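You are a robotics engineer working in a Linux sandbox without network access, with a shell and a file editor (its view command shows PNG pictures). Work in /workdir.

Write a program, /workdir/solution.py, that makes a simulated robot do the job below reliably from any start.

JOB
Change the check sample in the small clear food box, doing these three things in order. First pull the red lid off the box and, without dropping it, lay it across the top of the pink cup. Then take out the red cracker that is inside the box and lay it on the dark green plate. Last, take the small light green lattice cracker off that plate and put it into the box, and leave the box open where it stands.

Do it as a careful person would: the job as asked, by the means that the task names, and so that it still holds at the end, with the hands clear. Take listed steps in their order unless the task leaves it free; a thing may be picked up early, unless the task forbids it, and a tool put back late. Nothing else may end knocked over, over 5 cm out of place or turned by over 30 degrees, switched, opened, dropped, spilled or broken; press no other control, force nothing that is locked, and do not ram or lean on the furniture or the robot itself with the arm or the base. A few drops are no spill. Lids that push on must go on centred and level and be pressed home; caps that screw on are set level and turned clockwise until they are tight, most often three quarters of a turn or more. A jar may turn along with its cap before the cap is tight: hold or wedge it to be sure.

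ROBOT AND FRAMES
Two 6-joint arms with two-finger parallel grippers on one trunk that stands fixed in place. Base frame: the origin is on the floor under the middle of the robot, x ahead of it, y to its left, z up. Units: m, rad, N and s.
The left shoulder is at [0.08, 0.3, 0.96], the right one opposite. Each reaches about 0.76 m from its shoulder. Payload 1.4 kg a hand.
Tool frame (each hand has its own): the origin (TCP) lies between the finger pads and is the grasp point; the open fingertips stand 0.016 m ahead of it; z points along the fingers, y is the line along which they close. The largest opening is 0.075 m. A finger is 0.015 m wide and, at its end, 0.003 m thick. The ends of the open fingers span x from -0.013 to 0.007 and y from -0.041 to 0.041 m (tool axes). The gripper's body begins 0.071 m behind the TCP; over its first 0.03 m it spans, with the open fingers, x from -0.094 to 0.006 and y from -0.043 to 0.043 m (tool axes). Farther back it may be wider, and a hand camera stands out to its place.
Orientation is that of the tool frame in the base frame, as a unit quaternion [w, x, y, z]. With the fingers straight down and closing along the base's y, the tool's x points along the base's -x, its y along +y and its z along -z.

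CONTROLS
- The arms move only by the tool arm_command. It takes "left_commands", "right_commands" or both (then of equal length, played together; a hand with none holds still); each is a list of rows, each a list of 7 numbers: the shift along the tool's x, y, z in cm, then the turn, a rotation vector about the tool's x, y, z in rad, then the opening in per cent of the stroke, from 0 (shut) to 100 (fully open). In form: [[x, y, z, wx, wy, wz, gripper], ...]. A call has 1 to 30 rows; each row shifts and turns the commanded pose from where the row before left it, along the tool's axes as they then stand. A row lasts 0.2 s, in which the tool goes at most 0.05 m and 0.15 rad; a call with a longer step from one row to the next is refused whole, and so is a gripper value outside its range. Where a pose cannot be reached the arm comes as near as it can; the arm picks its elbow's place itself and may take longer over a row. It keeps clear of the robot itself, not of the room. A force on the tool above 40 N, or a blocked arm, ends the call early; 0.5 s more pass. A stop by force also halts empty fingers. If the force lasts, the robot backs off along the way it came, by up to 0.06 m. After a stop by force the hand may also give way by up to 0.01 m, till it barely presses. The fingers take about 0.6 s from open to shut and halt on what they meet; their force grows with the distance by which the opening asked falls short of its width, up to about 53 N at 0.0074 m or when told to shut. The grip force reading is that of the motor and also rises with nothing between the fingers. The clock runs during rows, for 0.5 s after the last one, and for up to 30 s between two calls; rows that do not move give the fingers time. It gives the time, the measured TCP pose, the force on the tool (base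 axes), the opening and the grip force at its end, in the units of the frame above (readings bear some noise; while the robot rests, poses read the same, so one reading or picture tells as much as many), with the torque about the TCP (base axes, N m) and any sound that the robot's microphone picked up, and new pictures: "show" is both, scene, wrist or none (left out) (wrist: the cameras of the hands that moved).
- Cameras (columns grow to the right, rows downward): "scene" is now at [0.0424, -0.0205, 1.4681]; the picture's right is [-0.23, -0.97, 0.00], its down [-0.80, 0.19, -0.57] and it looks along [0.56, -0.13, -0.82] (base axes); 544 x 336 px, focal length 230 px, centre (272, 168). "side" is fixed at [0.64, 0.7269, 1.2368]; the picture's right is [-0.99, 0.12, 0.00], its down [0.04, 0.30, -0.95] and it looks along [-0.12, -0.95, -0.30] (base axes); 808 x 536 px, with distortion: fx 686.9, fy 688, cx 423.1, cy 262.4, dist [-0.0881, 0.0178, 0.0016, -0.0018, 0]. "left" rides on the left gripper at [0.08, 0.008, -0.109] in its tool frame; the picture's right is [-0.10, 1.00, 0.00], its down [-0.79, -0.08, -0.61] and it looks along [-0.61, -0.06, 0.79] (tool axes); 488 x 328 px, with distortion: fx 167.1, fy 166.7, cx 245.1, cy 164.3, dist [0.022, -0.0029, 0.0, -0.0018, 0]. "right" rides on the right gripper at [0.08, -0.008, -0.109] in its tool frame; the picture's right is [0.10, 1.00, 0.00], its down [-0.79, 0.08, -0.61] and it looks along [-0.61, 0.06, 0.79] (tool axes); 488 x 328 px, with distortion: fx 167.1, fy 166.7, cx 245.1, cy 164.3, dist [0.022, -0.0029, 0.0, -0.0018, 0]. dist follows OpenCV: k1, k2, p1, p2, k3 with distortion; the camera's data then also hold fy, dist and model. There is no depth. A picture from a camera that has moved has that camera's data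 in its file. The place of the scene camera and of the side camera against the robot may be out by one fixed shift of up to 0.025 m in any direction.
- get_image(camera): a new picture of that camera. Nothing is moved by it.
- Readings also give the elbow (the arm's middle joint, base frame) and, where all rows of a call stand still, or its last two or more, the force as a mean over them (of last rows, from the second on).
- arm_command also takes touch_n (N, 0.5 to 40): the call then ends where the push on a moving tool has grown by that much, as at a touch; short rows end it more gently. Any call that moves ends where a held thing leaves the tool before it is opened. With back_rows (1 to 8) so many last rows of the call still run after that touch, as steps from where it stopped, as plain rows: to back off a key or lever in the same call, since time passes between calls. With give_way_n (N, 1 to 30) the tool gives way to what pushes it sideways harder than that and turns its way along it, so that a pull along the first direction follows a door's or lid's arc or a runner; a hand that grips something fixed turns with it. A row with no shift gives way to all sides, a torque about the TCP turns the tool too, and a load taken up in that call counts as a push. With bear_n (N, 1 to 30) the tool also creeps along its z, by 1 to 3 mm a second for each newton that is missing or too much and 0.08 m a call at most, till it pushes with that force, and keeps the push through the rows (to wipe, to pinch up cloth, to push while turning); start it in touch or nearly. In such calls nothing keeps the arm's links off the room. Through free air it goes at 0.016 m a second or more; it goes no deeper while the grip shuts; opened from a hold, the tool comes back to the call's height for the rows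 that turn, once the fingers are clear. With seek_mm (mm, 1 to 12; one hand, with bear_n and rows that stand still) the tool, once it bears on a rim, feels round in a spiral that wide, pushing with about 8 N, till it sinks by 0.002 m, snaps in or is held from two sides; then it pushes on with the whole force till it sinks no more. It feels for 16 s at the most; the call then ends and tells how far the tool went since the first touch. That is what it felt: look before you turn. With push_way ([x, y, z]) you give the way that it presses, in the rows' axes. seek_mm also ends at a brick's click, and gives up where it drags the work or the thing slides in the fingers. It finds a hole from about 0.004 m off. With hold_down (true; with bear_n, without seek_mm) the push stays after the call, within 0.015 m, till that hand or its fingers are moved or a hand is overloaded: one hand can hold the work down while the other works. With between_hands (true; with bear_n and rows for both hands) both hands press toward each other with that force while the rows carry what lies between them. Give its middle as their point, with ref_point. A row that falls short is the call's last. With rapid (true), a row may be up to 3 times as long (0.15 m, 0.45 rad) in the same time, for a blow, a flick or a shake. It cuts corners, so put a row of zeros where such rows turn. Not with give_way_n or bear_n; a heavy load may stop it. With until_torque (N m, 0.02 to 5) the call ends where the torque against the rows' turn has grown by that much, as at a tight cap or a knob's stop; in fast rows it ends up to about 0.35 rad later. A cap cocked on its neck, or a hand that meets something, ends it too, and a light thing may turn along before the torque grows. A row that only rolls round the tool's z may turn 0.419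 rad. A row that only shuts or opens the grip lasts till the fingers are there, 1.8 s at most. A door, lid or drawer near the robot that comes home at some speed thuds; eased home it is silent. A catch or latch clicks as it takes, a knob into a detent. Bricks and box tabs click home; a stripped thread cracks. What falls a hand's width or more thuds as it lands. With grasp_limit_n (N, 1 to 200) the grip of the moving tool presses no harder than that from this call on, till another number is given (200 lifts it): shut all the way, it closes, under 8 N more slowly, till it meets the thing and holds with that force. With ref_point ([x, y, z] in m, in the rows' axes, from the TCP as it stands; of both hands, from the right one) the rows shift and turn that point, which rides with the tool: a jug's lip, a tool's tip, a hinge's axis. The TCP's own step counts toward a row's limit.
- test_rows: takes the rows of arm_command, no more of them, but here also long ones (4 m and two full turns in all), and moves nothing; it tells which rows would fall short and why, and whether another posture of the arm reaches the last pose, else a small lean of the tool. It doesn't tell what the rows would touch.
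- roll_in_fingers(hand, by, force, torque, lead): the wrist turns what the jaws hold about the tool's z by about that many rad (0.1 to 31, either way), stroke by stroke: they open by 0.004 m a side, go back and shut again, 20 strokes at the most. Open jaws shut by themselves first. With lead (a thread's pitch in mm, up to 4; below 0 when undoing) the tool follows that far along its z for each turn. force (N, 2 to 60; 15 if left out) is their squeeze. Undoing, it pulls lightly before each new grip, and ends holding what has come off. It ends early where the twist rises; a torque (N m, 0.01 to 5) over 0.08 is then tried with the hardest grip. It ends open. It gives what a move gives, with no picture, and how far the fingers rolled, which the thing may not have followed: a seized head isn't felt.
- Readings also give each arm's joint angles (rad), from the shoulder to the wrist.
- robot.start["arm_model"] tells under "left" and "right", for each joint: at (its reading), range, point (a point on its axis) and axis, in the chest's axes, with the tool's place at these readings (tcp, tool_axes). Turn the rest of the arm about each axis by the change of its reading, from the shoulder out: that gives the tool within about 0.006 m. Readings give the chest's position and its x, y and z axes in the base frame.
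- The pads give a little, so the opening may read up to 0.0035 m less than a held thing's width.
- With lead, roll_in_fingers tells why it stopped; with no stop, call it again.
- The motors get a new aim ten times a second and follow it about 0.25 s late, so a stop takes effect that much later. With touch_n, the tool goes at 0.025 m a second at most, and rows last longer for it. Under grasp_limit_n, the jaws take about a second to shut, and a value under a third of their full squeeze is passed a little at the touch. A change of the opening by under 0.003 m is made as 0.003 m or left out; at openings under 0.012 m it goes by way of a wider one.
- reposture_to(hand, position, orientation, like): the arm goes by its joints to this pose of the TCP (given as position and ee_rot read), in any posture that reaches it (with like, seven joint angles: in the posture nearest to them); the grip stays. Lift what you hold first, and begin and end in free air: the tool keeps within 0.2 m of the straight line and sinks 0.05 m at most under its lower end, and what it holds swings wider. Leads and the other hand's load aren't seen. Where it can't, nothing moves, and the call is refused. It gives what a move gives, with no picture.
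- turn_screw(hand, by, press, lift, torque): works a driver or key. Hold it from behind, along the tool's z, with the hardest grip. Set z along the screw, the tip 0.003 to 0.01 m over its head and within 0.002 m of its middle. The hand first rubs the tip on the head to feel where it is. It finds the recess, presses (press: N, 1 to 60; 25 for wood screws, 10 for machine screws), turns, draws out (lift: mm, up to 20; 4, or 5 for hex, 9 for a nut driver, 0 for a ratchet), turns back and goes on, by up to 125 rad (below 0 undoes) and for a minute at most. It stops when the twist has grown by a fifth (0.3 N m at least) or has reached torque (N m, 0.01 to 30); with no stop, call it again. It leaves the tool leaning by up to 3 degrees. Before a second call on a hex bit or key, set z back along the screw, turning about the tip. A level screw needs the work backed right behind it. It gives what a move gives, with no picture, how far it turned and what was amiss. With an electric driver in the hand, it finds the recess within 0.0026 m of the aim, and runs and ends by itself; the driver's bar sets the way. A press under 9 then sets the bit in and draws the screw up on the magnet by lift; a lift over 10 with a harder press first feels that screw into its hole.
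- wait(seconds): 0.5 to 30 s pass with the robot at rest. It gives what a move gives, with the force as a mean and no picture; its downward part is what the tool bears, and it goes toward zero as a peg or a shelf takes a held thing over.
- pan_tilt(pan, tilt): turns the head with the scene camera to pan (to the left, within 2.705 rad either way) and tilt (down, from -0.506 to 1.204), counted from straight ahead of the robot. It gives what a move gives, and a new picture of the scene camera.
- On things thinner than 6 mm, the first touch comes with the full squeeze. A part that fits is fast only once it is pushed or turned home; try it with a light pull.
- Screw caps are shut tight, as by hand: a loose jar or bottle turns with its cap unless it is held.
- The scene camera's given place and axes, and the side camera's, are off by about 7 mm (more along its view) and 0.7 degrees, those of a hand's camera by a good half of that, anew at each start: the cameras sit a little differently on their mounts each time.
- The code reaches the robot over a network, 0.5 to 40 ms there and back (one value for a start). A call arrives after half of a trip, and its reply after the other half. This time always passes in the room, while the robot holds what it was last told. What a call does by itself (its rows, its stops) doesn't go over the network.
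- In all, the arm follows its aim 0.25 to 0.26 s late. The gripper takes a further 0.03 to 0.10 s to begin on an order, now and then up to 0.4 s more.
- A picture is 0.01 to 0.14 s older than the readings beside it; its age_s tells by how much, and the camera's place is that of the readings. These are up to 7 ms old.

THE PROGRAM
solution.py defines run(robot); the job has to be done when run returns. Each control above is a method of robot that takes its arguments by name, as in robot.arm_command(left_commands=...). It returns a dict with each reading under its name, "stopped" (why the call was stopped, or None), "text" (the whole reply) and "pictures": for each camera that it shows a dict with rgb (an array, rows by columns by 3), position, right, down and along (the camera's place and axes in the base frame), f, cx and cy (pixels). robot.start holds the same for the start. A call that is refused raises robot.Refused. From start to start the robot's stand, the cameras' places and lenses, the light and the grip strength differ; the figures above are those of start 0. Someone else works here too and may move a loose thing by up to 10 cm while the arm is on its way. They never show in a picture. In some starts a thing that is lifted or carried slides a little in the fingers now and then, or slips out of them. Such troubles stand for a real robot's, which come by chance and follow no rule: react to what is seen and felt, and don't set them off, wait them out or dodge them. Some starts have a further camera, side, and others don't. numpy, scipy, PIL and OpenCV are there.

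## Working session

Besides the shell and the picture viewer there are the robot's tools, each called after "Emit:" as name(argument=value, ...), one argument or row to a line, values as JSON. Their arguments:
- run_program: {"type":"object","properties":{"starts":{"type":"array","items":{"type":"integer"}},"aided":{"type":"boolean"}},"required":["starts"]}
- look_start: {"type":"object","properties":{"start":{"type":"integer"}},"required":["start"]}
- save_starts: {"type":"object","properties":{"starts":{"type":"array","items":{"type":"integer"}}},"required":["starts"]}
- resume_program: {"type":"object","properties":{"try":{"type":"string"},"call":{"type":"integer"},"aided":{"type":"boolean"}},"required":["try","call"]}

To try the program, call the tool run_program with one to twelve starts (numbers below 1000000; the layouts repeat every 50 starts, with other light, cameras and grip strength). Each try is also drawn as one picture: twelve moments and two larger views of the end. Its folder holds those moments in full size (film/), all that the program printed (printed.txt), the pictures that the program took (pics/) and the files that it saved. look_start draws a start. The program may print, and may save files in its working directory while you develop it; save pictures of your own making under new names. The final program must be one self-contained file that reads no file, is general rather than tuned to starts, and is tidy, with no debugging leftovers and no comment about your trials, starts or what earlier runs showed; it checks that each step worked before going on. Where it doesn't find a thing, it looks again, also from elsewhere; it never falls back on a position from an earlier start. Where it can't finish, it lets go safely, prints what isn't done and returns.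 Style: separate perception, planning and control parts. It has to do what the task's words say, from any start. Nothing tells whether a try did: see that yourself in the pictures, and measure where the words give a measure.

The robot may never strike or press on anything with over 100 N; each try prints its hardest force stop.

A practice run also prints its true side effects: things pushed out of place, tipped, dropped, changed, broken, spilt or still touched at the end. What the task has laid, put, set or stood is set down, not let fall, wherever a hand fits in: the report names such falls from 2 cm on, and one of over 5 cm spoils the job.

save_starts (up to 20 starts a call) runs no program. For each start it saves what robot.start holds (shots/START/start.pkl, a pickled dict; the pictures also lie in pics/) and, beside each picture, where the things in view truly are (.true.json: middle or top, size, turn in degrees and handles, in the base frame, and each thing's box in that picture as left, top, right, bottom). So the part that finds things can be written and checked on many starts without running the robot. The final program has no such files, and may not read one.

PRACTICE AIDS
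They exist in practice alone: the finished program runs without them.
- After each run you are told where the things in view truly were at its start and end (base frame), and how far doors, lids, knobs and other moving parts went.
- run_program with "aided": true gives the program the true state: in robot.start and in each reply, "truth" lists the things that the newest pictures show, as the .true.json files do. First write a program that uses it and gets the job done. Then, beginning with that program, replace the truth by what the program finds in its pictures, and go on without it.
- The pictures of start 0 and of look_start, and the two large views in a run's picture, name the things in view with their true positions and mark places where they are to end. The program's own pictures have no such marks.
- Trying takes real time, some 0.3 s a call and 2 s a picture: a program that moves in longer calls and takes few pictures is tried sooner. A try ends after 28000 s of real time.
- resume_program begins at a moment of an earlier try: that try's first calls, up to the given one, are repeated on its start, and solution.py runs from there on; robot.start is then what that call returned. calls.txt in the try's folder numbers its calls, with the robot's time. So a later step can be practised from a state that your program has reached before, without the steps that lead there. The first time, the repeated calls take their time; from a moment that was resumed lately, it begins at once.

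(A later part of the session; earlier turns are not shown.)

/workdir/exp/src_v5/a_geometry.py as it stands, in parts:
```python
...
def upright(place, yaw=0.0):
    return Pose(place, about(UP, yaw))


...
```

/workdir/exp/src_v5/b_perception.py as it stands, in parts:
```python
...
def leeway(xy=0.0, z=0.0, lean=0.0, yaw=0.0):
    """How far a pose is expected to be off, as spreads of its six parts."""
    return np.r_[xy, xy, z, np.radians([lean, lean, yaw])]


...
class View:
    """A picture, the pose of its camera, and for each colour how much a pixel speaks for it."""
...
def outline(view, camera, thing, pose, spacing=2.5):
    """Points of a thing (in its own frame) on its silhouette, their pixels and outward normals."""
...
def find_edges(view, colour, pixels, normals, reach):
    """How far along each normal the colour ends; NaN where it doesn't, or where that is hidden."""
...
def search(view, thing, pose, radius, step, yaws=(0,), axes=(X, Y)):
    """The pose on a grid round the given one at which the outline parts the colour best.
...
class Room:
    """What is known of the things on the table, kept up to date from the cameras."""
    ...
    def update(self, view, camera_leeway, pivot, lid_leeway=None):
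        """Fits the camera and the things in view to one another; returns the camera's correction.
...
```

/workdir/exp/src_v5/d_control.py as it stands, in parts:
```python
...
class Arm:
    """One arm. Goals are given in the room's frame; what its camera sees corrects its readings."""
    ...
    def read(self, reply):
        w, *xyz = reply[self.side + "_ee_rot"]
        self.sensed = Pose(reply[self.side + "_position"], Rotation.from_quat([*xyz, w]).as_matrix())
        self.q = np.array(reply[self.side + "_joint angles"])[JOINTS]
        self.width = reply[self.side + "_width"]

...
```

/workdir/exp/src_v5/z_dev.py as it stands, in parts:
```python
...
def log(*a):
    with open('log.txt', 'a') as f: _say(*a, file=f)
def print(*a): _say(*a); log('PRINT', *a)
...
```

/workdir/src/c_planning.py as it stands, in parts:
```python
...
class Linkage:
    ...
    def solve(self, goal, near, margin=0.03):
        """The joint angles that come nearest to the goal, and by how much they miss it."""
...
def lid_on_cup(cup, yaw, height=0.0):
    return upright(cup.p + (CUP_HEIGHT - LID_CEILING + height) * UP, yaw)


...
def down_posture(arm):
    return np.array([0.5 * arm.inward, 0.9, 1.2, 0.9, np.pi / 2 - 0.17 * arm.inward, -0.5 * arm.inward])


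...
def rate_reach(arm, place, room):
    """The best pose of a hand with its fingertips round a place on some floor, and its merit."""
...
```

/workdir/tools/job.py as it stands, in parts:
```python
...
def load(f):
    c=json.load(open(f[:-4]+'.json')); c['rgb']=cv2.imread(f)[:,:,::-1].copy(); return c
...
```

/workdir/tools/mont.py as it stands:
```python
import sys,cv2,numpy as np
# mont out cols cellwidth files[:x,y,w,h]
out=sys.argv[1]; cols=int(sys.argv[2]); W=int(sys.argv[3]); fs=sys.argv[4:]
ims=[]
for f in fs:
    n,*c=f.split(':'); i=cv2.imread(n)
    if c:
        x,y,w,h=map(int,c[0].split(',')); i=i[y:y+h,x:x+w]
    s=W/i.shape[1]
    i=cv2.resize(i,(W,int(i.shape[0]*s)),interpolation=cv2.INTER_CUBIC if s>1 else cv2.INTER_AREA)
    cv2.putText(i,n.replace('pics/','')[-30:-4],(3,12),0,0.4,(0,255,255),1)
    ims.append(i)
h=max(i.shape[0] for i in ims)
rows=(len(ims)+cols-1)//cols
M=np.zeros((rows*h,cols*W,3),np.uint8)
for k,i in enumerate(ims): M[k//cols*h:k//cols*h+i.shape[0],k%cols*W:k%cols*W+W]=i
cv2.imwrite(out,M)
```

```bash
cd /workdir && for s in 43 45; do echo "=== $s"; sed -n '/== take_out_red/,$p' runs/061_start$s/log.txt | grep -v "settle" | cut -c1-190; done
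```

```text
=== 43
== take_out_red call 109 t 108.0
[115] look r err [-7.5 -9.1 -3. ] [-3.1  3.1 -2.5] seen blp box [436.9  81.4 801.4] y-7.5 plate [ 453.  -130.4] tip [ 416.5 -150.3  965.6] food box*[439  75 830] y-8 t0
[117] look r err [ -3.9 -11.4  -8.8] [ 0.6  2.7 -1.2] seen b box [430.1  86.1 801.4] y-9.5 plate [ 453.  -130.4] tip [441.3  51.3 888.3] food box*[439  75 830] y-8 t0
      spot red True [430.2  86.1 805.4] red*[440  74 812] y-98 t0
[119] look r err [ -2.  -12.9  -6.9] [ 1.4  2.9 -1.4] seen b box [430.8  87.1 801.4] y-9.5 plate [ 453.  -130.4] tip [425.3  54.5 894.8] food box*[439  75 830] y-8 t0
      spot red True [432.   90.4 805.4] red*[440  74 812] y-98 t0
[125] look r err [ -1.3 -10.4  -4.7] [-0.2  2.6 -0.7] seen bl box [433.7  86.3 801.4] y-8.7 plate [ 453.  -130.4] tip [429.7  67.8 876. ] food box*[439  75 830] y-8 t0
      spot red True [435.4  90.4 805.4] red*[440  74 812] y-98 t0
[130] look r err [-3.6 -6.8 -4.6] [-3.8  0.3 -1. ] seen bl box [434.9  84.1 801.4] y-7.2 plate [ 453.  -130.4] tip [432.5  84.8 826.8] food box*[439  75 830] y-8 t0
      spot red True [432.5  74.5 805.4] red*[440  74 812] y-98 t0
PRINT Trying again: the red cracker has moved.
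[131] jaws r 0.0431
[136] look r err [ -5.9 -14.5  -1.9] [-4.1  1.1 -2. ] seen blp box [433.5  76.9 801.4] y-8.3 plate [ 453.  -130.4] tip [427.3  42.7 895.9] food box*[439  75 830] y-8 t0
      spot red True [432.9  77.  805.4] red*[440  74 812] y-98 t0
[139] look r err [ -0.9 -16.   -6.8] [-3.7  1.2 -2.4] seen bl box [438.3  75.1 801.4] y-8.7 plate [ 453.  -130.4] tip [434.7  52.6 869.7] food box*[439  75 830] y-8 t0
      spot red True [437.7  74.9 805.4] red*[440  74 812] y-98 t0
[141] look r err [  0.6 -16.5  -4.2] [-3.9  1.  -2.5] seen bl box [437.1  75.4 801.4] y-8.4 plate [ 453.  -130.4] tip [438.   67.1 831.1] food box*[439  75 830] y-8 t0
      spot red True [436.7  70.8 805.4] red*[440  74 812] y-98 t0
[143] jaws r 0.03
[146] jaws r 0.04
[147] jaws r 0.0
   SLIP red 0.28 [424.  -13.8 904.6] red*[424  -3 808] y-98 t0
PRINT Trying again: the red cracker has slipped from the fingers.
[150] jaws r 0.0428
[153] look r err [  0.  -15.3  -4.3] [-3.1  0.3 -4.2] seen bp box [439.1  78.4 801.4] y-10.3 plate [ 453.  -130.4] tip [432.1  41.7 894.1] food box*[438  75 830] y-8 t0
      spot red True [420.7  -1.3 801.4] red*[424  -3 808] y-98 t0
[155] look r err [ -3.  -21.1  -4.1] [-3.   3.9 -3.9] seen bp box [440.5  79.9 801.4] y-12.7 plate [ 452.8 -138.8] tip [390.8 -46.3 878.4] food box*[438  75 830] y-8 t0
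      spot red True [422.4  -6.3 801.4] red*[424  -3 808] y-98 t0
[158] look r err [  0.2 -19.6  -4.2] [-3.2  2.7 -3.7] seen blp box [440.   76.9 801.4] y-13.3 plate [ 452.6 -136.1] tip [412.8 -25.7 869.8] food box*[438  75 830] y-8 t0
      spot red True [420.   -6.4 801.4] red*[424  -3 808] y-98 t0
[161] look r err [ -1.  -21.7  -1.2] [-4.   4.1 -2.5] seen blp box [443.2  81.1 801.4] y-12.6 plate [ 452.3 -136.1] tip [415.  -16.  824.6] food box*[438  75 830] y-8 t0
      spot red True [418.1  -7.1 801.4] red*[424  -3 808] y-98 t0
[169] jaws r 0.0291
[172] look r err [ -6.6 -13.5  -4.8] [-2.7  3.6 -3.9] seen blp box [443.5  77.4 801.4] y-13.0 plate [ 452.6 -136. ] tip [ 400.1 -135.4  894.7] food box*[438  76 830] y-9 t0
      spot green True [ 452.6 -135.7  807.4] green*[ 460 -130  814] y-90 t0
[174] look r err [ -7.6 -12.3  -3.5] [-2.8  3.5 -3.7] seen blp box [486.3  73.6 801.4] y-10.7 plate [ 452.3 -135.3] tip [ 406.5 -137.   878.8] food box*[438  76 830] y-9 t0
      spot green True [ 451.  -136.7  807.4] green*[ 460 -130  814] y-90 t0
[181] jaws r 0.0431
[183] look r err [ -7.3 -11.4  -4.2] [-2.9  3.5 -3.8] seen blp box [485.7  72.9 801.4] y-9.5 plate [ 452.9 -135. ] tip [ 401.4 -144.4  889.9] food box*[438  76 830] y-9 t0
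      spot red True [ 411.8 -118.2  809.5] red*[ 419 -115  814] y-98 t0
    lid*[611  -2 898] y-5 t0 food box*[438  76 830] y-9 t0 red*[ 419 -115  814] y-98 t0 green*[ 460 -130  814] y-90 t0 plastic cup*[610   0 850] y-90 t0 side plate*[ 460 -130  810] y-90 t0
== put_in_green call 184 t 218.9
[186] look r err [ -7.9 -12.7  -3.8] [-3.   3.6 -3.6] seen blp box [442.6  77.4 801.4] y-9.4 plate [ 453.9 -136.7] tip [ 442.8 -167.7  896.9] food box*[438  76 830] y-9 t0
      spot green True [ 453.6 -134.7  807.4] green*[ 460 -130  814] y-90 t0
[188] look r err [ -7.3 -15.1  -3.5] [-2.9  3.5 -3.9] seen blp box [442.3  79.  801.4] y-9.8 plate [ 453.4 -136.4] tip [ 448.  -161.2  874.8] food box*[438  76 830] y-9 t0
      spot green True [ 452.9 -134.3  807.4] green*[ 460 -130  814] y-90 t0
[190] look r err [ -6.6 -17.1  -3.8] [-2.6  3.2 -4. ] seen blp box [442.1  81.4 801.4] y-8.3 plate [ 453.  -137.7] tip [ 452.7 -142.4  829.8] food box*[438  76 830] y-9 t0
      spot green True [ 453.9 -140.   807.4] green*[ 460 -130  814] y-90 t0
[192] jaws r 0.0263
[195] jaws r 0.0403
[196] jaws r 0.0
   SLIP green 0.41 [439.2 -85.1 903.4] green*[446 -74 814] y-86 t0
PRINT Trying again: the green cracker has slipped from the fingers.
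[199] jaws r 0.0428
[202] look r err [ -8.3 -13.1  -4.2] [-3.   3.8 -3.7] seen bp box [442.4  78.5 801.4] y-9.9 plate [ 453.3 -136.6] tip [ 444.6 -167.   892.2] food box*[438  76 830] y-9 t0
      spot green True [438.  -93.7 809.6] green*[446 -74 814] y-86 t0
[204] look r err [ -6.3 -16.3  -4.9] [-2.6  3.6 -3.9] seen bp box [442.2  79.7 801.4] y-9.9 plate [ 452.3 -135.8] tip [ 432.7 -127.9  895.8] food box*[438  76 830] y-9 t0
      spot green True [436.9 -90.3 809.8] green*[446 -74 814] y-86 t0
[206] look r err [ -5.4 -17.7  -4. ] [-2.4  3.3 -4. ] seen bp box [441.8  81.  801.4] y-9.3 plate [ 451.9 -135.7] tip [ 432.1 -115.2  878.9] food box*[438  76 830] y-9 t0
      spot green True [437.9 -84.1 810.2] green*[446 -74 814] y-86 t0
[211] look r err [ -5.4 -17.3  -4.9] [-2.8  2.5 -3.3] seen blp box [441.6  82.7 801.4] y-7.7 plate [ 452.5 -135.1] tip [436.8 -89.4 831.8] food box*[438  76 830] y-9 t0
      spot green True [439.3 -82.5 810.3] green*[446 -74 814] y-86 t0
[214] jaws r 0.0249
[217] look r err [  3.7 -11.8  -2.5] [-3.7  1.5 -3. ] seen b box [440.6  82.1 801.4] y-8.9 plate [ 452.5 -135.1] tip [447.5  56.  897.9] food box*[438  76 830] y-9 t0
[225] look r err [  3.7 -11.3  -4. ] [-3.4  1.1 -2.9] seen b box [440.6  81.8 801.4] y-9.7 plate [ 452.5 -135.1] tip [436.5  58.9 871.9] food box*[438  76 830] y-9 t0
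[234] jaws r 0.0431
[236] look r err [  2.6 -11.   -4.5] [-3.4  1.1 -2.8] seen b box [441.6  81.5 801.4] y-10.2 plate [ 452.5 -135.1] tip [435.9  51.  889.6] food box*[438  76 830] y-9 t0
      spot green True [443.5  90.8 805.4] green*[441  82 812] y-73 t0
    lid*[611  -2 898] y-5 t0 food box*[438  76 830] y-9 t0 red*[ 419 -115  814] y-98 t0 green*[441  82 812] y-73 t0 plastic cup*[610   0 850] y-90 t0 side plate*[ 460 -130  810] y-90 t0
== check_all call 237 t 291.0
[239] look r err [-6.8 -9.9 -3.8] [-2.9  3.5 -3.4] seen bp box [441.4  79.9 801.4] y-9.7 plate [ 453.8 -133.6] tip [ 417.2 -149.5  964.4] food box*[438  76 830] y-9 t0
      spot red True [ 413.2 -116.7  809.4] red*[ 419 -115  814] y-98 t0
[240] look r err [-6.8 -9.7 -3.8] [-2.9  3.5 -3.4] seen bp box [441.2  79.6 801.4] y-9.3 plate [ 453.9 -133.6] tip [ 417.3 -149.4  964.5] food box*[438  76 830] y-9 t0
      spot green True [442.5  81.6 805.4] green*[441  82 812] y-73 t0
PRINT Giving up: the red lid is not in sight. Not done: checking the result.
== let_go call 246 t 304.6
    lid*[611  -2 898] y-5 t0 food box*[438  76 830] y-9 t0 red*[ 419 -115  814] y-98 t0 green*[441  82 812] y-73 t0 plastic cup*[610   0 850] y-90 t0 side plate*[ 460 -130  810] y-90 t0
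== let_go call 247 t 304.6
[248] jaws r 0.0431
    lid*[611  -2 898] y-5 t0 food box*[438  76 830] y-9 t0 red*[ 419 -115  814] y-98 t0 green*[441  82 812] y-73 t0 plastic cup*[610   0 850] y-90 t0 side plate*[ 460 -130  810] y-90 t0
end call 252 t 313.0
=== 45
== take_out_red call 105 t 107.2
[111] look r err [-5.5 -0.9  4.2] [ 0.5 -1.2  1.3] seen blp box [443.8  87.3 801.3] y-7.5 plate [ 454.6 -129. ] tip [ 429.3 -146.1  971. ] food box*[447  79 830] y-9 t0
[113] look r err [-5.5  1.4 -4.6] [ 6.5 -1.6  3.1] seen bl box [441.5  92.1 801.3] y-5.6 plate [ 454.6 -129. ] tip [438.6  55.1 884. ] food box*[447  79 830] y-9 t0
      spot red True [435.6  81.8 805.3] red*[445  72 812] y-100 t0
[118] look r err [-2.6  1.4  2. ] [1.1 0.3 2.6] seen bl box [442.9  84.4 801.3] y-9.3 plate [ 454.6 -129. ] tip [425.1  64.7 880.9] food box*[447  79 830] y-9 t0
      spot red True [439.8  79.1 805.3] red*[445  72 812] y-100 t0
[121] look r err [-5.1  1.6  2.2] [ 0.3 -0.2  1.1] seen bl box [442.1  83.5 801.3] y-10.4 plate [ 454.6 -129. ] tip [435.3  78.6 826.4] food box*[447  79 830] y-9 t0
      spot red True [439.8  75.7 805.3] red*[445  72 812] y-100 t0
[129] jaws r 0.0
PRINT Trying again: the fingers have missed the red cracker.
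[130] jaws r 0.0425
[133] look r err [-0.3  9.3  4.1] [ 0.7 -0.2  0.6] seen bl box [440.8  81.2 801.3] y-8.9 plate [ 454.6 -129. ] tip [439.3  56.  896.4] food box*[441  69 830] y-7 t0
      spot red True [423.8  64.5 805.3] red*[426  52 812] y-135 t0
[135] look r err [-2.   6.9  5.9] [1.  0.6 0.6] seen blp box [438.5  79.3 801.3] y-8.8 plate [ 453.4 -123.3] tip [420.4  50.  900.2] food box*[441  69 830] y-7 t0
      spot red True [420.   62.4 805.3] red*[426  52 812] y-135 t0
[137] look r err [-4.   8.3  2.1] [ 1.2 -0.8  0.7] seen blp box [436.7  79.2 801.3] y-8.2 plate [ 453.4 -122.6] tip [425.5  49.4 870.3] food box*[441  69 830] y-7 t0
      spot red True [420.2  60.8 805.3] red*[426  52 812] y-135 t0
[143] look r err [-2.6  7.2  0.1] [ 1.7 -2.   0.6] seen bp box [437.4  78.  801.3] y-7.8 plate [ 454.1 -122.7] tip [423.8  60.4 826.7] food box*[441  68 830] y-8 t0
      spot red True [421.5  60.1 805.3] red*[426  52 812] y-136 t0
[151] jaws r 0.0289
[154] jaws r 0.0396
[155] jaws r 0.0
   SLIP red 0.7 [424.4 -73.7 908.2] red*[471 -76 814] y27 t180
PRINT Trying again: the red cracker has slipped from the fingers.
[158] jaws r 0.0429
[163] look l err [1.4 8.6 6. ] [ 1.8 -1.8 -1.7] seen blp box [437.9  61.6 801.3] y-6.2 plate [ 456.1 -119.6] tip [414.7 102.2 969.9] food box*[438  55 830] y-5 t0
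[165] look l err [1.7 8.4 0.7] [ 0.9 -2.3 -2.3] seen blp box [438.3  62.4 801.3] y-7.0 plate [ 457.4 -121.6] tip [434.9  90.1 888. ] food box*[438  55 830] y-5 t0
      spot red False [421.5  60.1 805.3] red*[471 -76 814] y27 t180
[167] look l err [2.6 8.2 1.6] [ 0.8 -1.9 -2.5] seen blp box [438.3  62.6 801.3] y-7.0 plate [ 457.  -122.1] tip [443.7 106.4 927.8] food box*[438  55 830] y-5 t0
      spot red False [421.5  60.1 805.3] red*[471 -76 814] y27 t180
[169] look l err [-1.5  7.5  0.7] [ 1.2 -2.  -2. ] seen blp box [438.6  63.2 801.3] y-6.5 plate [ 457.3 -122.3] tip [418.6 -71.1 925.1] food box*[438  55 830] y-5 t0
      spot red True [467.9 -68.1 810.4] red*[471 -76 814] y27 t180
[171] look l err [-0.5  5.5  0.4] [ 1.1 -2.  -2.2] seen blp box [439.1  63.2 801.3] y-7.0 plate [ 457.3 -122.5] tip [459.6 -33.7 897.4] food box*[438  55 830] y-5 t0
      spot red True [470.2 -67.5 810.7] red*[471 -76 814] y27 t180
[173] look l err [-0.3  6.4  0.9] [ 1.  -2.  -2.2] seen blp box [439.2  63.1 801.3] y-6.2 plate [ 457.3 -122.6] tip [457.  -45.9 879.8] food box*[438  55 830] y-5 t0
      spot red True [469.4 -67.9 810.5] red*[471 -76 814] y27 t180
[175] look l err [-0.4  7.3  0. ] [ 1.1 -2.  -2. ] seen blp box [438.7  62.9 801.3] y-6.2 plate [ 457.2 -122.7] tip [464.8 -60.  829.7] food box*[438  55 830] y-5 t0
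      spot red True [468.4 -67.1 810.7] red*[471 -76 814] y27 t180
[178] jaws l 0.0292
[181] look l err [-0.2  6.9  0.4] [ 1.2 -2.4 -1.8] seen blp box [438.7  62.9 801.3] y-6.2 plate [ 457.3 -122.6] tip [427.3 -54.  899.9] food box*[438  55 830] y-5 t0
      spot green True [ 458.6 -124.7  807.3] green*[ 460 -130  814] y-90 t0
[183] look l err [-0.6  7.4  0.1] [ 1.3 -2.5 -1.7] seen blp box [438.7  62.8 801.3] y-6.1 plate [ 457.3 -122.5] tip [428.3 -59.9 876.2] food box*[438  55 830] y-5 t0
      spot green True [ 459.5 -115.9  807.3] green*[ 460 -130  814] y-90 t0
[192] jaws l 0.0429
[194] look l err [-2.2  5.6 -0.3] [ 1.4 -2.5 -1.7] seen blp box [439.3  63.3 801.3] y-6.1 plate [ 458.1 -121.6] tip [426.4 -57.6 893.3] food box*[438  55 830] y-5 t0
      spot red True [436.3 -86.6 809.1] red*[437 -95 814] y28 t180
    lid*[613   0 898] y-5 t0 food box*[438  55 830] y-5 t0 red*[437 -95 814] y28 t180 green*[ 460 -130  814] y-90 t0 plastic cup*[610   0 850] y-90 t0 side plate*[ 460 -130  810] y-90 t0
== put_in_green call 195 t 241.8
[197] look l err [-0.9  7.7 -1. ] [ 1.1 -2.1 -2. ] seen blp box [439.3  62.9 801.3] y-6.5 plate [ 457.8 -122.5] tip [437.4 -78.5 889.8] food box*[438  55 830] y-5 t0
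      spot green True [ 459.3 -125.5  807.3] green*[ 460 -130  814] y-90 t0
[199] look l err [-1.4  7.8 -1.2] [ 1.1 -2.1 -1.3] seen blp box [439.3  62.9 801.3] y-6.5 plate [ 458.3 -122.6] tip [437.3 -94.5 869.7] food box*[438  55 830] y-5 t0
      spot green True [ 460.3 -125.4  807.3] green*[ 460 -130  814] y-90 t0
[203] look l err [-1.5  7.3 -1.3] [ 1.1 -2.3 -1.3] seen lp box [439.3  62.9 801.3] y-6.5 plate [ 458.2 -123.2] tip [ 453.6 -117.   828.6] food box*[438  55 830] y-5 t0
      spot green True [ 459.5 -125.5  807.3] green*[ 460 -130  814] y-90 t0
[211] jaws l 0.0263
[214] jaws l 0.0403
[215] jaws l 0.0
   SLIP green 0.91 [438.3  84.4 905.2] green*[468  43 812] y141 t0
PRINT Trying again: the green cracker has slipped from the fingers.
[218] jaws l 0.0433
[222] look l err [ 0.3  7.6 -0.3] [ 1.1 -2.2 -1.6] seen blp box [439.3  62.9 801.3] y-6.5 plate [ 459.8 -122.5] tip [433.2 -85.  884.3] food box*[438  55 830] y-5 t0
      spot green False [ 459.5 -125.5  807.3] green*[468  43 812] y141 t0
[226] look l err [ 0.7  7.1 -0.3] [ 1.1 -2.1 -1.6] seen blp box [439.7  63.1 801.3] y-6.0 plate [ 459.9 -122.2] tip [425.8 -74.5 926.6] food box*[438  55 830] y-5 t0
      spot green False [ 459.5 -125.5  807.3] green*[468  43 812] y141 t0
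[228] look l err [3.  7.7 2. ] [ 0.9 -1.9 -1.9] seen blp box [439.1  62.1 801.3] y-6.2 plate [ 459.6 -121.9] tip [443.7 108.3 930.5] food box*[438  55 830] y-5 t0
      spot green True [470.3  50.6 805.3] green*[468  43 812] y141 t0
[230] look l err [ 2.4 10.1  1.3] [ 0.8 -2.  -1.6] seen blp box [438.6  62.8 801.3] y-6.6 plate [ 459.6 -123.2] tip [464.   83.9 894. ] food box*[438  55 830] y-5 t0
      spot green True [469.7  50.3 805.3] green*[468  43 812] y141 t0
[232] look l err [-0.6  9.1  1.1] [ 0.8 -2.2 -1.1] seen blp box [436.9  62.7 801.3] y-6.3 plate [ 458.5 -122.6] tip [460.9  78.  870.7] food box*[438  55 830] y-5 t0
      spot green True [468.   48.5 805.3] green*[468  43 812] y141 t0
[234] look l err [-1.3 10.6  0.7] [ 0.6 -2.  -0.7] seen blp box [434.9  63.3 801.3] y-5.5 plate [ 457.5 -121.5] tip [465.   59.  825.2] food box*[438  55 830] y-5 t0
      spot green False [468.   48.5 805.3] green*[468  43 812] y141 t0
[242] jaws l 0.0233
[245] look l err [-3.7 15.   1.4] [ 0.6 -2.8 -1. ] seen blp box [444.3  58.  801.3] y-6.5 plate [ 457.4 -120.7] tip [434.7  98.7 892.8] food box*[448  46 830] y-6 t0
[247] look l err [-1.8 14.2  1.4] [ 0.8 -2.7 -1. ] seen blp box [445.4  57.2 801.3] y-7.3 plate [ 457.6 -119.4] tip [448.3  87.3 893.1] food box*[448  46 830] y-6 t0
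[250] look l err [-0.1 12.3  0.9] [ 0.8 -2.3 -1.2] seen blp box [447.2  56.4 801.3] y-7.1 plate [ 458.4 -118.5] tip [450.5  79.5 873.2] food box*[448  46 830] y-6 t0
[259] jaws l 0.0433
[261] look l err [-2.2 12.3  0.7] [ 0.9 -2.5 -1.3] seen blp box [446.3  56.7 801.3] y-7.1 plate [ 458.1 -118.2] tip [447.6  86.9 888.4] food box*[448  45 830] y-6 t0
      spot green True [438.5  48.2 805.3] green*[441  37 812] y150 t0
    lid*[613   0 898] y-5 t0 food box*[448  45 830] y-6 t0 red*[437 -95 814] y28 t180 green*[441  37 812] y150 t0 plastic cup*[610   0 850] y-90 t0 side plate*[ 460 -130  810] y-90 t0
== check_all call 262 t 333.2
[264] look l err [ 1.4 10.9  6.2] [ 1.9 -1.6 -1.3] seen blp box [448.5  55.5 801.3] y-6.8 plate [ 457.9 -116.3] tip [425.   69.7 972.9] food box*[448  45 830] y-6 t0
      spot red True [438.1 -82.6 808.9] red*[437 -95 814] y28 t180
[265] look l err [ 1.7 10.6  5.8] [ 2.  -1.6 -1.3] seen blp box [448.9  55.6 801.3] y-6.6 plate [ 457.8 -115.7] tip [425.3  69.4 972.4] food box*[448  45 830] y-6 t0
      spot green True [443.1  49.  805.3] green*[441  37 812] y150 t0
    lid*[613   0 898] y-5 t0 food box*[448  45 830] y-6 t0 red*[437 -95 814] y28 t180 green*[441  37 812] y150 t0 plastic cup*[610   0 850] y-90 t0 side plate*[ 460 -130  810] y-90 t0
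PRINT The lid lies on the cup, the red cracker on the plate, the green one in the open box.
end call 268 t 341.9
```

```bash
cd /workdir && for s in 43 45; do echo "=== $s"; sed -n '/== take_out_red/,$p' runs/061_start$s/log.txt | head -24 | cut -c1-200; done; python3 tools/mont.py /tmp/m.png 3 640 runs/061_start45/o113.jpg runs/061_start45/o118.jpg runs/061_start45/o121.jpg runs/061_start43/o119.jpg runs/061_start43/o125.jpg runs/061_start43/o130.jpg
```

```text
=== 43
== take_out_red call 109 t 108.0
[115] look r err [-7.5 -9.1 -3. ] [-3.1  3.1 -2.5] seen blp box [436.9  81.4 801.4] y-7.5 plate [ 453.  -130.4] tip [ 416.5 -150.3  965.6] food box*[439  75 830] y-8 t0
[116] settle r n1 miss [1.2 2.5 0.8] [ 0.6 -0.3  0.1] q [0.72, 0.87, 0.87, 1.06, 1.32, -0.72]
[117] look r err [ -3.9 -11.4  -8.8] [ 0.6  2.7 -1.2] seen b box [430.1  86.1 801.4] y-9.5 plate [ 453.  -130.4] tip [441.3  51.3 888.3] food box*[439  75 830] y-8 t0
      spot red True [430.2  86.1 805.4] red*[440  74 812] y-98 t0
[118] settle r n1 miss [-1.6  0.1 -0.1] [-0.   0.   0.2] q [0.77, 0.9, 0.79, 1.15, 1.4, -0.64]
[119] look r err [ -2.  -12.9  -6.9] [ 1.4  2.9 -1.4] seen b box [430.8  87.1 801.4] y-9.5 plate [ 453.  -130.4] tip [425.3  54.5 894.8] food box*[439  75 830] y-8 t0
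      spot red True [432.   90.4 805.4] red*[440  74 812] y-98 t0
[124] settle r n5 miss [ 0.9 -1.1 -0.3] [-0.1  0.1  0.1] q [0.79, 0.97, 0.73, 1.14, 1.42, -0.63]
[125] look r err [ -1.3 -10.4  -4.7] [-0.2  2.6 -0.7] seen bl box [433.7  86.3 801.4] y-8.7 plate [ 453.  -130.4] tip [429.7  67.8 876. ] food box*[439  75 830] y-8 t0
      spot red True [435.4  90.4 805.4] red*[440  74 812] y-98 t0
[129] settle r n4 miss [ 0.1 -1.5 -0.2] [-0.2  0.1  0. ] q [0.8, 1.03, 0.82, 0.97, 1.4, -0.6]
[130] look r err [-3.6 -6.8 -4.6] [-3.8  0.3 -1. ] seen bl box [434.9  84.1 801.4] y-7.2 plate [ 453.  -130.4] tip [432.5  84.8 826.8] food box*[439  75 830] y-8 t0
      spot red True [432.5  74.5 805.4] red*[440  74 812] y-98 t0
PRINT Trying again: the red cracker has moved.
[131] jaws r 0.0431
[135] settle r n3 miss [ 0.3  0.6 -1.7] [-0.   0.1 -0. ] q [0.74, 0.95, 0.7, 1.23, 1.34, -0.69]
[136] look r err [ -5.9 -14.5  -1.9] [-4.1  1.1 -2. ] seen blp box [433.5  76.9 801.4] y-8.3 plate [ 453.  -130.4] tip [427.3  42.7 895.9] food box*[439  75 830] y-8 t0
      spot red True [432.9  77.  805.4] red*[440  74 812] y-98 t0
[138] settle r n2 miss [0.2 0.6 0.4] [ 0.3 -0.1  0. ] q [0.74, 0.87, 0.94, 0.99, 1.3, -0.68]
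[139] look r err [ -0.9 -16.   -6.8] [-3.7  1.2 -2.4] seen bl box [438.3  75.1 801.4] y-8.7 plate [ 453.  -130.4] tip [434.7  52.6 869.7] food box*[439  75 830] y-8 t0
      spot red True [437.7  74.9 805.4] red*[440  74 812] y-98 t0
[140] settle r n1 miss [-0.3 -0.4  1.4] [-0.1 -0.2 -0. ] q [0.76, 0.96, 0.94, 0.91, 1.32, -0.67]
[141] look r err [  0.6 -16.5  -4.2] [-3.9  1.  -2.5] seen bl box [437.1  75.4 801.4] y-8.4 plate [ 453.  -130.4] tip [438.   67.1 831.1] food box*[439  75 830] y-8 t0
=== 45
== take_out_red call 105 t 107.2
[111] look r err [-5.5 -0.9  4.2] [ 0.5 -1.2  1.3] seen blp box [443.8  87.3 801.3] y-7.5 plate [ 454.6 -129. ] tip [ 429.3 -146.1  971. ] food box*[447  79 830] y-9 t0
[112] settle r n1 miss [-1.4 -0.3  1.6] [-0.1  0.4  0.1] q [0.7, 0.9, 0.84, 1.11, 1.29, -0.67]
[113] look r err [-5.5  1.4 -4.6] [ 6.5 -1.6  3.1] seen bl box [441.5  92.1 801.3] y-5.6 plate [ 454.6 -129. ] tip [438.6  55.1 884. ] food box*[447  79 830] y-9 t0
      spot red True [435.6  81.8 805.3] red*[445  72 812] y-100 t0
[117] settle r n4 miss [-0.4 -0.3  1.7] [-0.2  0.3  0.1] q [0.82, 0.94, 0.8, 1.13, 1.57, -0.46]
[118] look r err [-2.6  1.4  2. ] [1.1 0.3 2.6] seen bl box [442.9  84.4 801.3] y-9.3 plate [ 454.6 -129. ] tip [425.1  64.7 880.9] food box*[447  79 830] y-9 t0
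      spot red True [439.8  79.1 805.3] red*[445  72 812] y-100 t0
[120] settle r n2 miss [ 0.  -0.7 -0.6] [-0.1 -0.2 -0.1] q [0.8, 0.92, 1.06, 0.78, 1.53, -0.46]
[121] look r err [-5.1  1.6  2.2] [ 0.3 -0.2  1.1] seen bl box [442.1  83.5 801.3] y-10.4 plate [ 454.6 -129. ] tip [435.3  78.6 826.4] food box*[447  79 830] y-9 t0
      spot red True [439.8  75.7 805.3] red*[445  72 812] y-100 t0
[128] settle r n7 miss [1.6 3.8 4. ] [ 0.7 -0.4  0.3] q [0.79, 0.97, 1.03, 0.75, 1.5, -0.49]
[129] jaws r 0.0
PRINT Trying again: the fingers have missed the red cracker.
[130] jaws r 0.0425
[132] settle r n1 miss [-0.5 -1.2  1.6] [0.1 0.3 0.2] q [0.71, 0.91, 0.8, 1.16, 1.36, -0.63]
[133] look r err [-0.3  9.3  4.1] [ 0.7 -0.2  0.6] seen bl box [440.8  81.2 801.3] y-8.9 plate [ 454.6 -129. ] tip [439.3  56.  896.4] food box*[441  69 830] y-7 t0
      spot red True [423.8  64.5 805.3] red*[426  52 812] y-135 t0
[134] settle r n1 miss [ 0.1 -0.6  2.1] [ 0.3 -0.6 -0. ] q [0.77, 1.02, 0.57, 1.38, 1.46, -0.63]
[135] look r err [-2.   6.9  5.9] [1.  0.6 0.6] seen blp box [438.5  79.3 801.3] y-8.8 plate [ 453.4 -123.3] tip [420.4  50.  900.2] food box*[441  69 830] y-7 t0
      spot red True [420.   62.4 805.3] red*[426  52 812] y-135 t0
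[136] settle r n1 miss [ 1. -1. -1.] [ 0.  -0.1 -0.2] q [0.71, 1.07, 0.58, 1.35, 1.32, -0.66]
[137] look r err [-4.   8.3  2.1] [ 1.2 -0.8  0.7] seen blp box [436.7  79.2 801.3] y-8.2 plate [ 453.4 -122.6] tip [425.5  49.4 870.3] food box*[441  69 830] y-7 t0
      spot red True [420.2  60.8 805.3] red*[426  52 812] y-135 t0
```

View /tmp/m.png

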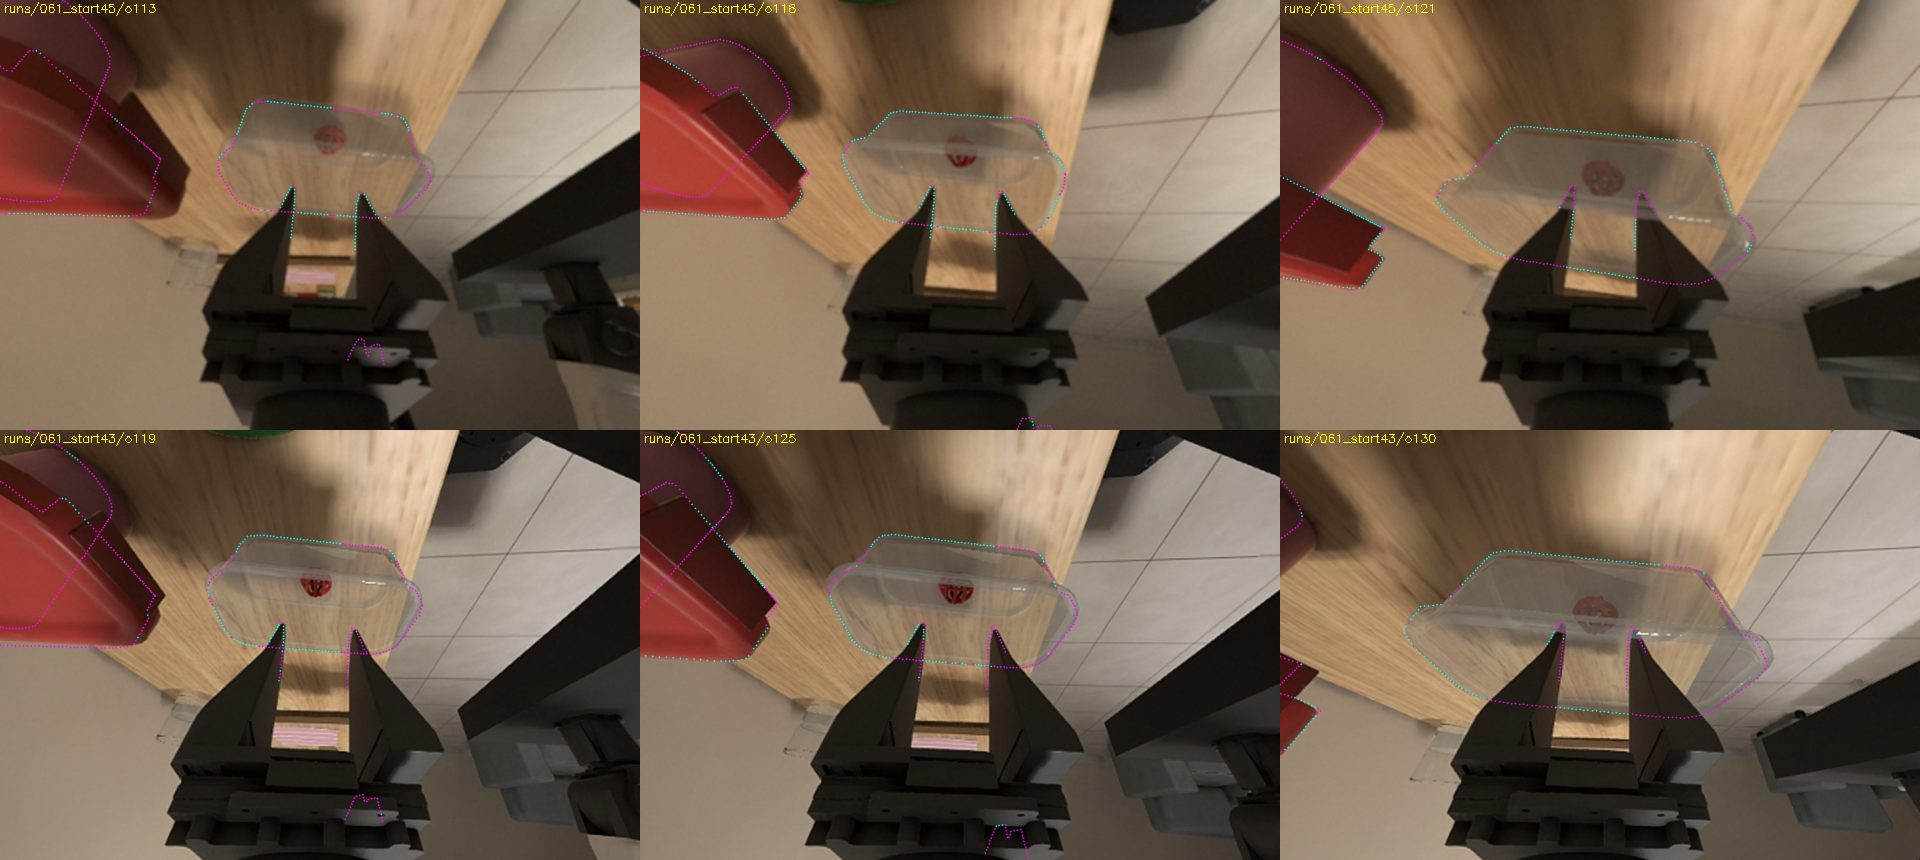

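```bash
cd /workdir && cat > /tmp/t.py <<'EOF'
import sys, pickle, time, numpy as np
src=''.join(open(f'/workdir/src/{f}.py').read() for f in 'a_geometry b_perception c_planning d_control e_job'.split())
exec(src)
class R: start=pickle.load(open('/workdir/shots/0/start.pkl','rb'))
arm=Arm(R,'right')
np.set_printoptions(precision=1,suppress=True)
for b,yaw,c in [((441.5,92.1),-5.6,(435.6,81.8)),((442.9,84.4),-9.3,(439.8,79.1)),((442.1,83.5),-10.4,(439.8,75.7))]:
    room=Room(); b=np.r_[b,801.3]/1e3; room.box.pose=upright(b,yaw); room.plate.pose=upright([.4546,-.129,.8013]); room.cup.pose=upright([.605,0.002,.8013]); room.lid.pose=lid_on_cup(room.cup.pose,-5)
    place=np.r_[c,805.3]/1e3
    pose,m=rate_reach(arm,place,room)
    z=pose.R[:,2]
    print(m,'tip-place',1e3*(pose@[0,0,.014]-place),'dip',np.degrees(np.arcsin(-z[2])),'y axis z',np.degrees(np.arcsin(pose.R[2,1])), np.round(arm.solve(pose,down_posture(arm))[0],2).tolist())
EOF
python3 /tmp/t.py; cat tools/margins.py; ls runs | tail -50 | tr '\n' ' '
```

```text
0.09100000000000001 tip-place [0.7 7.  3. ] dip 69.99999999999996 y axis z 0.0 [0.78, 1.09, 0.8, 0.98, 1.35, -0.66]
0.1662467708457477 tip-place [0. 0. 3.] dip 69.99999999999997 y axis z 0.0 [0.76, 1.05, 0.87, 0.94, 1.36, -0.62]
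0.1432001198481721 tip-place [0. 0. 3.] dip 73.99999999999996 y axis z 0.0 [0.77, 1.13, 0.7, 1.08, 1.41, -0.6]
import sys, re, glob
for d in sorted(sum((glob.glob(f'/workdir/runs/{r}_start*') for r in sys.argv[1:]), [])):
    L=open(d+'/log.txt').read(); parts=re.split(r'^== (\w+).*$', L, flags=re.M); S={}
    for k,v in zip(parts[1::2],parts[2::2]): S[k]=S.get(k,'')+v
    j=lambda k: re.findall(r'jaws \w (\S+)', S.get(k,''))
    pulls=len(re.findall('pull \[', S.get('pull_lid','')))
    peel=len(re.findall('look', S.get('peel_lid','')))
    tip=re.findall(r'tip \[(.*?)\]', S.get('clasp_box',''))
    lay=len(re.findall('look', S.get('lay_lid','')))
    print(d.split('start')[-1], 'pinch', j('pinch_lid'), 'clasp', j('clasp_box'), ' '.join(tip[-1].split()) if tip else '', 'pull', 2*pulls+2, 'peel', peel, 'draw', len(j('set_box_back')), 'lay', lay, 'crk', [w for w in j('take_out_red')+j('put_in_green') if float(w)<0.04])
054_start17 055_start100 055_start101 055_start102 055_start103 055_start104 055_start105 055_start106 055_start107 055_start108 055_start109 055_start110 055_start111 056_start18 056_start19 056_start20 057_start21 057_start22 057_start23 057_start24 058_start0 058_start1 058_start2 058_start3 058_start4 058_start5 059_start225 059_start226 059_start227 059_start228 059_start229 059_start230 059_start231 059_start232 059_start233 059_start234 059_start235 059_start236 060_start37 060_start38 060_start39 060_start40 060_start41 060_start42 061_start43 061_start44 061_start45 061_start46 061_start47 061_start48 
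```

```bash
cd /workdir && cat > tools/bottom.py <<'EOF'
import sys, re, glob
for d in sorted(sum((glob.glob(f'/workdir/runs/{r}_start*') for r in sys.argv[1:]), [])):
    try: L=open(d+'/log.txt').read()
    except: continue
    if '== take_out_red' not in L: continue
    lines=L[L.index('== take_out_red'):].split('\n'); out=[]
    for a,b in zip(lines,lines[1:]):
        m=re.search(r'settle (\w) n(\d) miss \[(.*?)\]',a); j=re.search(r'jaws \w (\S+)',b)
        if m and j: out.append(f"{m[1]}{m[2]}[{' '.join('%.0f'%float(v) for v in m[3].split())}]{float(j[1])*1e3:.0f}")
    print(d.split('/')[-1], ' '.join(out))
EOF
python3 tools/bottom.py 055 059 060 061
```

```text
055_start100 r2[-0 -0 2]28 r1[-0 -1 2]43 r2[1 -0 1]26 r7[2 0 4]43
055_start101 l3[-1 -0 -2]30 l2[1 -1 0]43 l1[0 -0 2]26 l1[0 -0 1]43
055_start102 l2[-1 2 0]27 l7[1 -1 3]28 l2[-1 0 1]43 l7[1 -1 5]26
055_start103 r1[-0 -1 -0]28 r2[1 -0 1]43 r1[2 -1 1]26 r4[0 0 1]43
055_start104 r2[-0 0 -1]30 r1[-1 0 1]43 r1[-2 1 0]26 r7[1 0 2]43
055_start105 r4[0 -0 2]30 r1[1 1 1]43 r1[1 -0 2]26 r7[2 1 2]43
055_start106 r1[1 1 2]30 r1[1 1 0]43 r1[1 1 -0]26 r2[1 1 1]43
055_start107 l1[-1 0 -1]30 l3[-1 0 -0]43 l1[-1 2 0]26 l1[-0 1 -0]43
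055_start108 l3[1 -0 0]30 l1[1 -1 1]43 r2[0 0 -0]26 r7[2 -1 4]43
055_start109 r1[-1 1 0]30 r1[-2 0 -1]43 r1[-1 -0 0]26 r7[1 1 1]43
055_start110 r7[2 1 3]30 r1[-0 -0 0]43 r1[-1 -0 1]25 r7[2 3 3]43
055_start111 r2[-0 -0 0]28 r1[1 1 -0]43 r2[-1 -0 -1]25 r6[1 0 1]43
059_start225 l2[-2 1 -0]29 l7[-0 -0 2]43 l2[-0 0 1]26 l1[-0 -1 0]43
059_start226 l4[-0 1 2]29 l2[1 -1 1]42 r1[-1 -1 1]26 r7[1 1 4]43
059_start227 r2[1 -1 1]30 r1[-1 -1 0]43 r2[-1 1 0]26 r7[1 1 6]43
059_start228 r3[-0 0 2]30 r1[0 1 -0]43 r1[-2 -1 1]26 r7[2 2 4]42
059_start229 l2[-1 0 -0]26 l2[1 -1 1]43 l7[3 -2 2]26
059_start230 l1[0 0 -0]30 l2[1 0 -1]43 l3[1 -1 0]26 l1[-0 -1 1]43
059_start231 l2[-1 1 1]30 l5[0 1 1]44 l4[0 -0 1]26 l1[0 0 2]44
059_start232 r6[0 0 2]30 r1[-1 1 1]43 r6[1 0 1]26 r7[0 -0 2]43
059_start233 r7[2 1 5]30 r1[-1 0 0]43 r2[0 -1 -0]26 r6[0 0 2]43
059_start234 l1[0 -1 0]30 l1[-1 1 -1]43 l1[-1 0 1]25 l3[1 -1 1]43
059_start235 l2[-1 -0 -1]30 l3[-1 1 0]43 l2[0 -1 1]26 l1[-0 -0 1]43
059_start236 l1[0 -1 -1]30 l2[1 0 -1]43 l3[1 -2 1]26 l1[-0 1 1]43
060_start37 r5[-1 -1 1]30
060_start38 r2[-0 2 0]30 r1[0 -0 2]29 r2[0 -0 -1]43 r1[-1 -1 -1]25 r1[-0 -1 1]25 r7[1 0 2]43
060_start39 r2[1 1 1]30 r1[-2 -0 -0]29 r1[-0 -1 -0]43 r1[-1 1 1]25 r2[0 -0 -0]25 r6[1 0 -0]43
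060_start40 l3[2 0 -0]28
060_start41 r1[-1 1 1]29 r1[-1 0 -0]27 r1[-1 0 1]43 l3[1 -0 -0]25 l1[0 -1 -0]25 l1[-0 0 0]43
060_start42 r2[-0 1 0]30 r3[1 1 -0]29 r1[1 -1 0]43 r1[0 1 2]25 r1[-0 0 2]24 r7[2 1 2]43
061_start43 r1[0 -0 1]30 r7[-0 -2 7]29 r4[1 0 2]43 r1[-0 -0 0]26 r2[-0 1 1]25 r7[2 -0 3]43
061_start44 r1[-0 1 1]30 r5[-1 -1 2]30 r5[1 -0 -0]43 r1[1 -0 1]26 r7[2 1 16]0 r2[0 0 0]22 r7[4 2 3]43
061_start45 r7[2 4 4]0 r7[0 0 3]29 l2[-0 0 1]29 l7[1 -0 2]43 l7[0 1 2]26 l7[2 -0 5]23 l7[2 -0 4]43
061_start46 r1[-1 0 2]28 r7[-1 -2 2]37 r7[-1 -2 2]33 r1[-1 -0 -0]43 r1[-0 -0 1]25 r6[1 1 1]22 r7[0 -0 2]43
061_start47 r7[2 3 4]29 r2[-0 -0 -1]30 r1[1 0 0]43 r4[1 -0 0]26 l7[2 -2 6]24 l1[-0 1 -0]43
061_start48 l3[1 -1 2]30 l7[0 1 3]0 l7[2 -0 3]30 l7[1 -0 3]43 l7[2 -1 2]25 l1[0 -0 1]26 l2[1 0 1]43
```

```bash
cd /workdir && ls runs/061_start43/pics | tail -20; cat runs/061_start43/pics/$(ls runs/061_start43/pics | grep json | tail -1); ls tools; grep -n "" runs/061_start43/calls.txt | sed -n 236,252p | cut -c1-150
```

```text
266_right.json
266_right.png
267_scene.json
267_scene.png
269_right.json
269_right.png
270_right.json
270_right.png
273_scene.json
273_scene.png
274_scene.json
274_scene.png
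275_scene.json
275_scene.png
276_scene.json
276_scene.png
277_scene.json
277_scene.png
282_scene.json
282_scene.png
{"position": [0.0574, -0.0113, 1.4845], "right": [-0.108, -0.9942, 0.0], "down": [-0.7106, 0.0772, -0.6994], "along": [0.6953, -0.0755, -0.7147], "f": 275.5, "cx": 272.0, "cy": 168.0, "age_s": 0.065}bottom.py
brief.sh
col.py
cover.py
dev.py
job.py
kin.py
last.sh
margins.py
mont.py
p2.py
plan.py
pose.py
pr.sh
shape.py
sub.py
tab.py
vis.py
236:236 291.0 s get_image
237:237 291.6 s get_image
238:238 295.3 s arm_command
239:239 295.3 s get_image
240:240 295.6 s get_image
241:241 296.9 s arm_command
242:242 299.2 s arm_command
243:243 300.3 s pan_tilt
244:244 301.7 s pan_tilt
245:245 303.2 s pan_tilt
246:246 304.6 s pan_tilt
247:247 304.8 s get_image
248:248 306.0 s arm_command
249:249 307.1 s arm_command
250:250 310.4 s arm_command
251:251 313.0 s arm_command
252:252 313.0 s get_image
```

```bash
cd /workdir && cat > tools/rep.py <<'EOF'
"""Offline helpers: load the program with its harness, a pickled state, and saved pictures."""
import sys, os, json, glob, pickle, time, numpy as np
from PIL import Image
SRC=os.environ.get('SRC','/workdir/src')
exec(''.join(open(f'{SRC}/{f}.py').read() for f in 'a_geometry b_perception c_planning d_control e_job'.split()))
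class _Un(pickle.Unpickler):
    def persistent_load(s, k): return None if k == 'spy' else globals()[k]
def state(run, step): return _Un(open(f'/workdir/runs/{run}/{step}.pkl','rb')).load()
def picture(path):
    d=json.load(open(path[:-4]+'.json')); d['rgb']=np.array(Image.open(path).convert('RGB')); return d
def overlay(v, items, name, sc=2):
    im = cv2.resize(v.rgb[..., ::-1].astype(np.uint8), None, fx=sc, fy=sc, interpolation=cv2.INTER_CUBIC)
    for th, pose in items:
        if pose is None: continue
        pts, px, n = outline(v, v.pose, th, pose)
        if not len(px): continue
        for p, k in zip(px, find_edges(v, th.colour, px, n, 2)):
            if abs(p).max() < 2000: cv2.circle(im, tuple(int(x) for x in (p + .5) * sc), 1, (255, 255, 0) if abs(k) < 1.2 else (255, 0, 255), -1)
    cv2.imwrite(name, im)
np.set_printoptions(precision=1, suppress=True, linewidth=200)
mm=lambda v: np.asarray(v)*1e3
EOF
cat > /tmp/t.py <<'EOF'
exec(open('/workdir/tools/rep.py').read())
for step in ('take_out_red','put_in_green','check_all'):
    A,n=state('061_start43',step); room=A['Workplace'].room
    print(step, mm(room.lid.pose.p), room.lid.pose.yaw, mm(room.cup.pose.p), mm(room.plate.pose.p))
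for k in (273,274):
    v=View(picture(f'/workdir/runs/061_start43/pics/{k}_scene.png'))
    print([ (t.name, round(search(v,t,t.pose,0.032,0.008,(0,) if t.round else (-8,0,8))[1],2)) for t in room.landmarks])
    print(room.update(v, leeway(xy=0.02, z=0.02, lean=1, yaw=1), v.pose.p), [t.name for t in room.seen])
    overlay(v,[(t,t.pose) for t in (room.lid,room.cup,room.plate,room.box)],f'/tmp/o{k}.png')
EOF
python3 /tmp/t.py; python3 tools/mont.py /tmp/m.png 2 960 /tmp/o273.png /tmp/o274.png runs/061_start43/o239.jpg runs/061_start43/o115.jpg
```

```text
take_out_red [603.1  -2.6 839.9] -5.194966219485482 [601.5  -2.1 801.4] [ 451.1 -130.9  801.4]
put_in_green [608.4 -14.2 839.9] -6.25860375872435 [601.5  -2.1 801.4] [ 452.9 -135.   801.4]
check_all [782.6  79.3 839.9] 48.86123115920636 [601.5  -2.1 801.4] [ 452.5 -135.1  801.4]
[('green plate', 0.99), ('red lid', 0.01), ('clear box', 0.87)]
[0. 0. 0. 0. 0. 0.] ['clear box', 'green plate']
[('green plate', 0.98), ('red lid', 0.01), ('clear box', 0.91)]
[-0.  0.  0.  0.  0.  0.] ['clear box', 'green plate']
```

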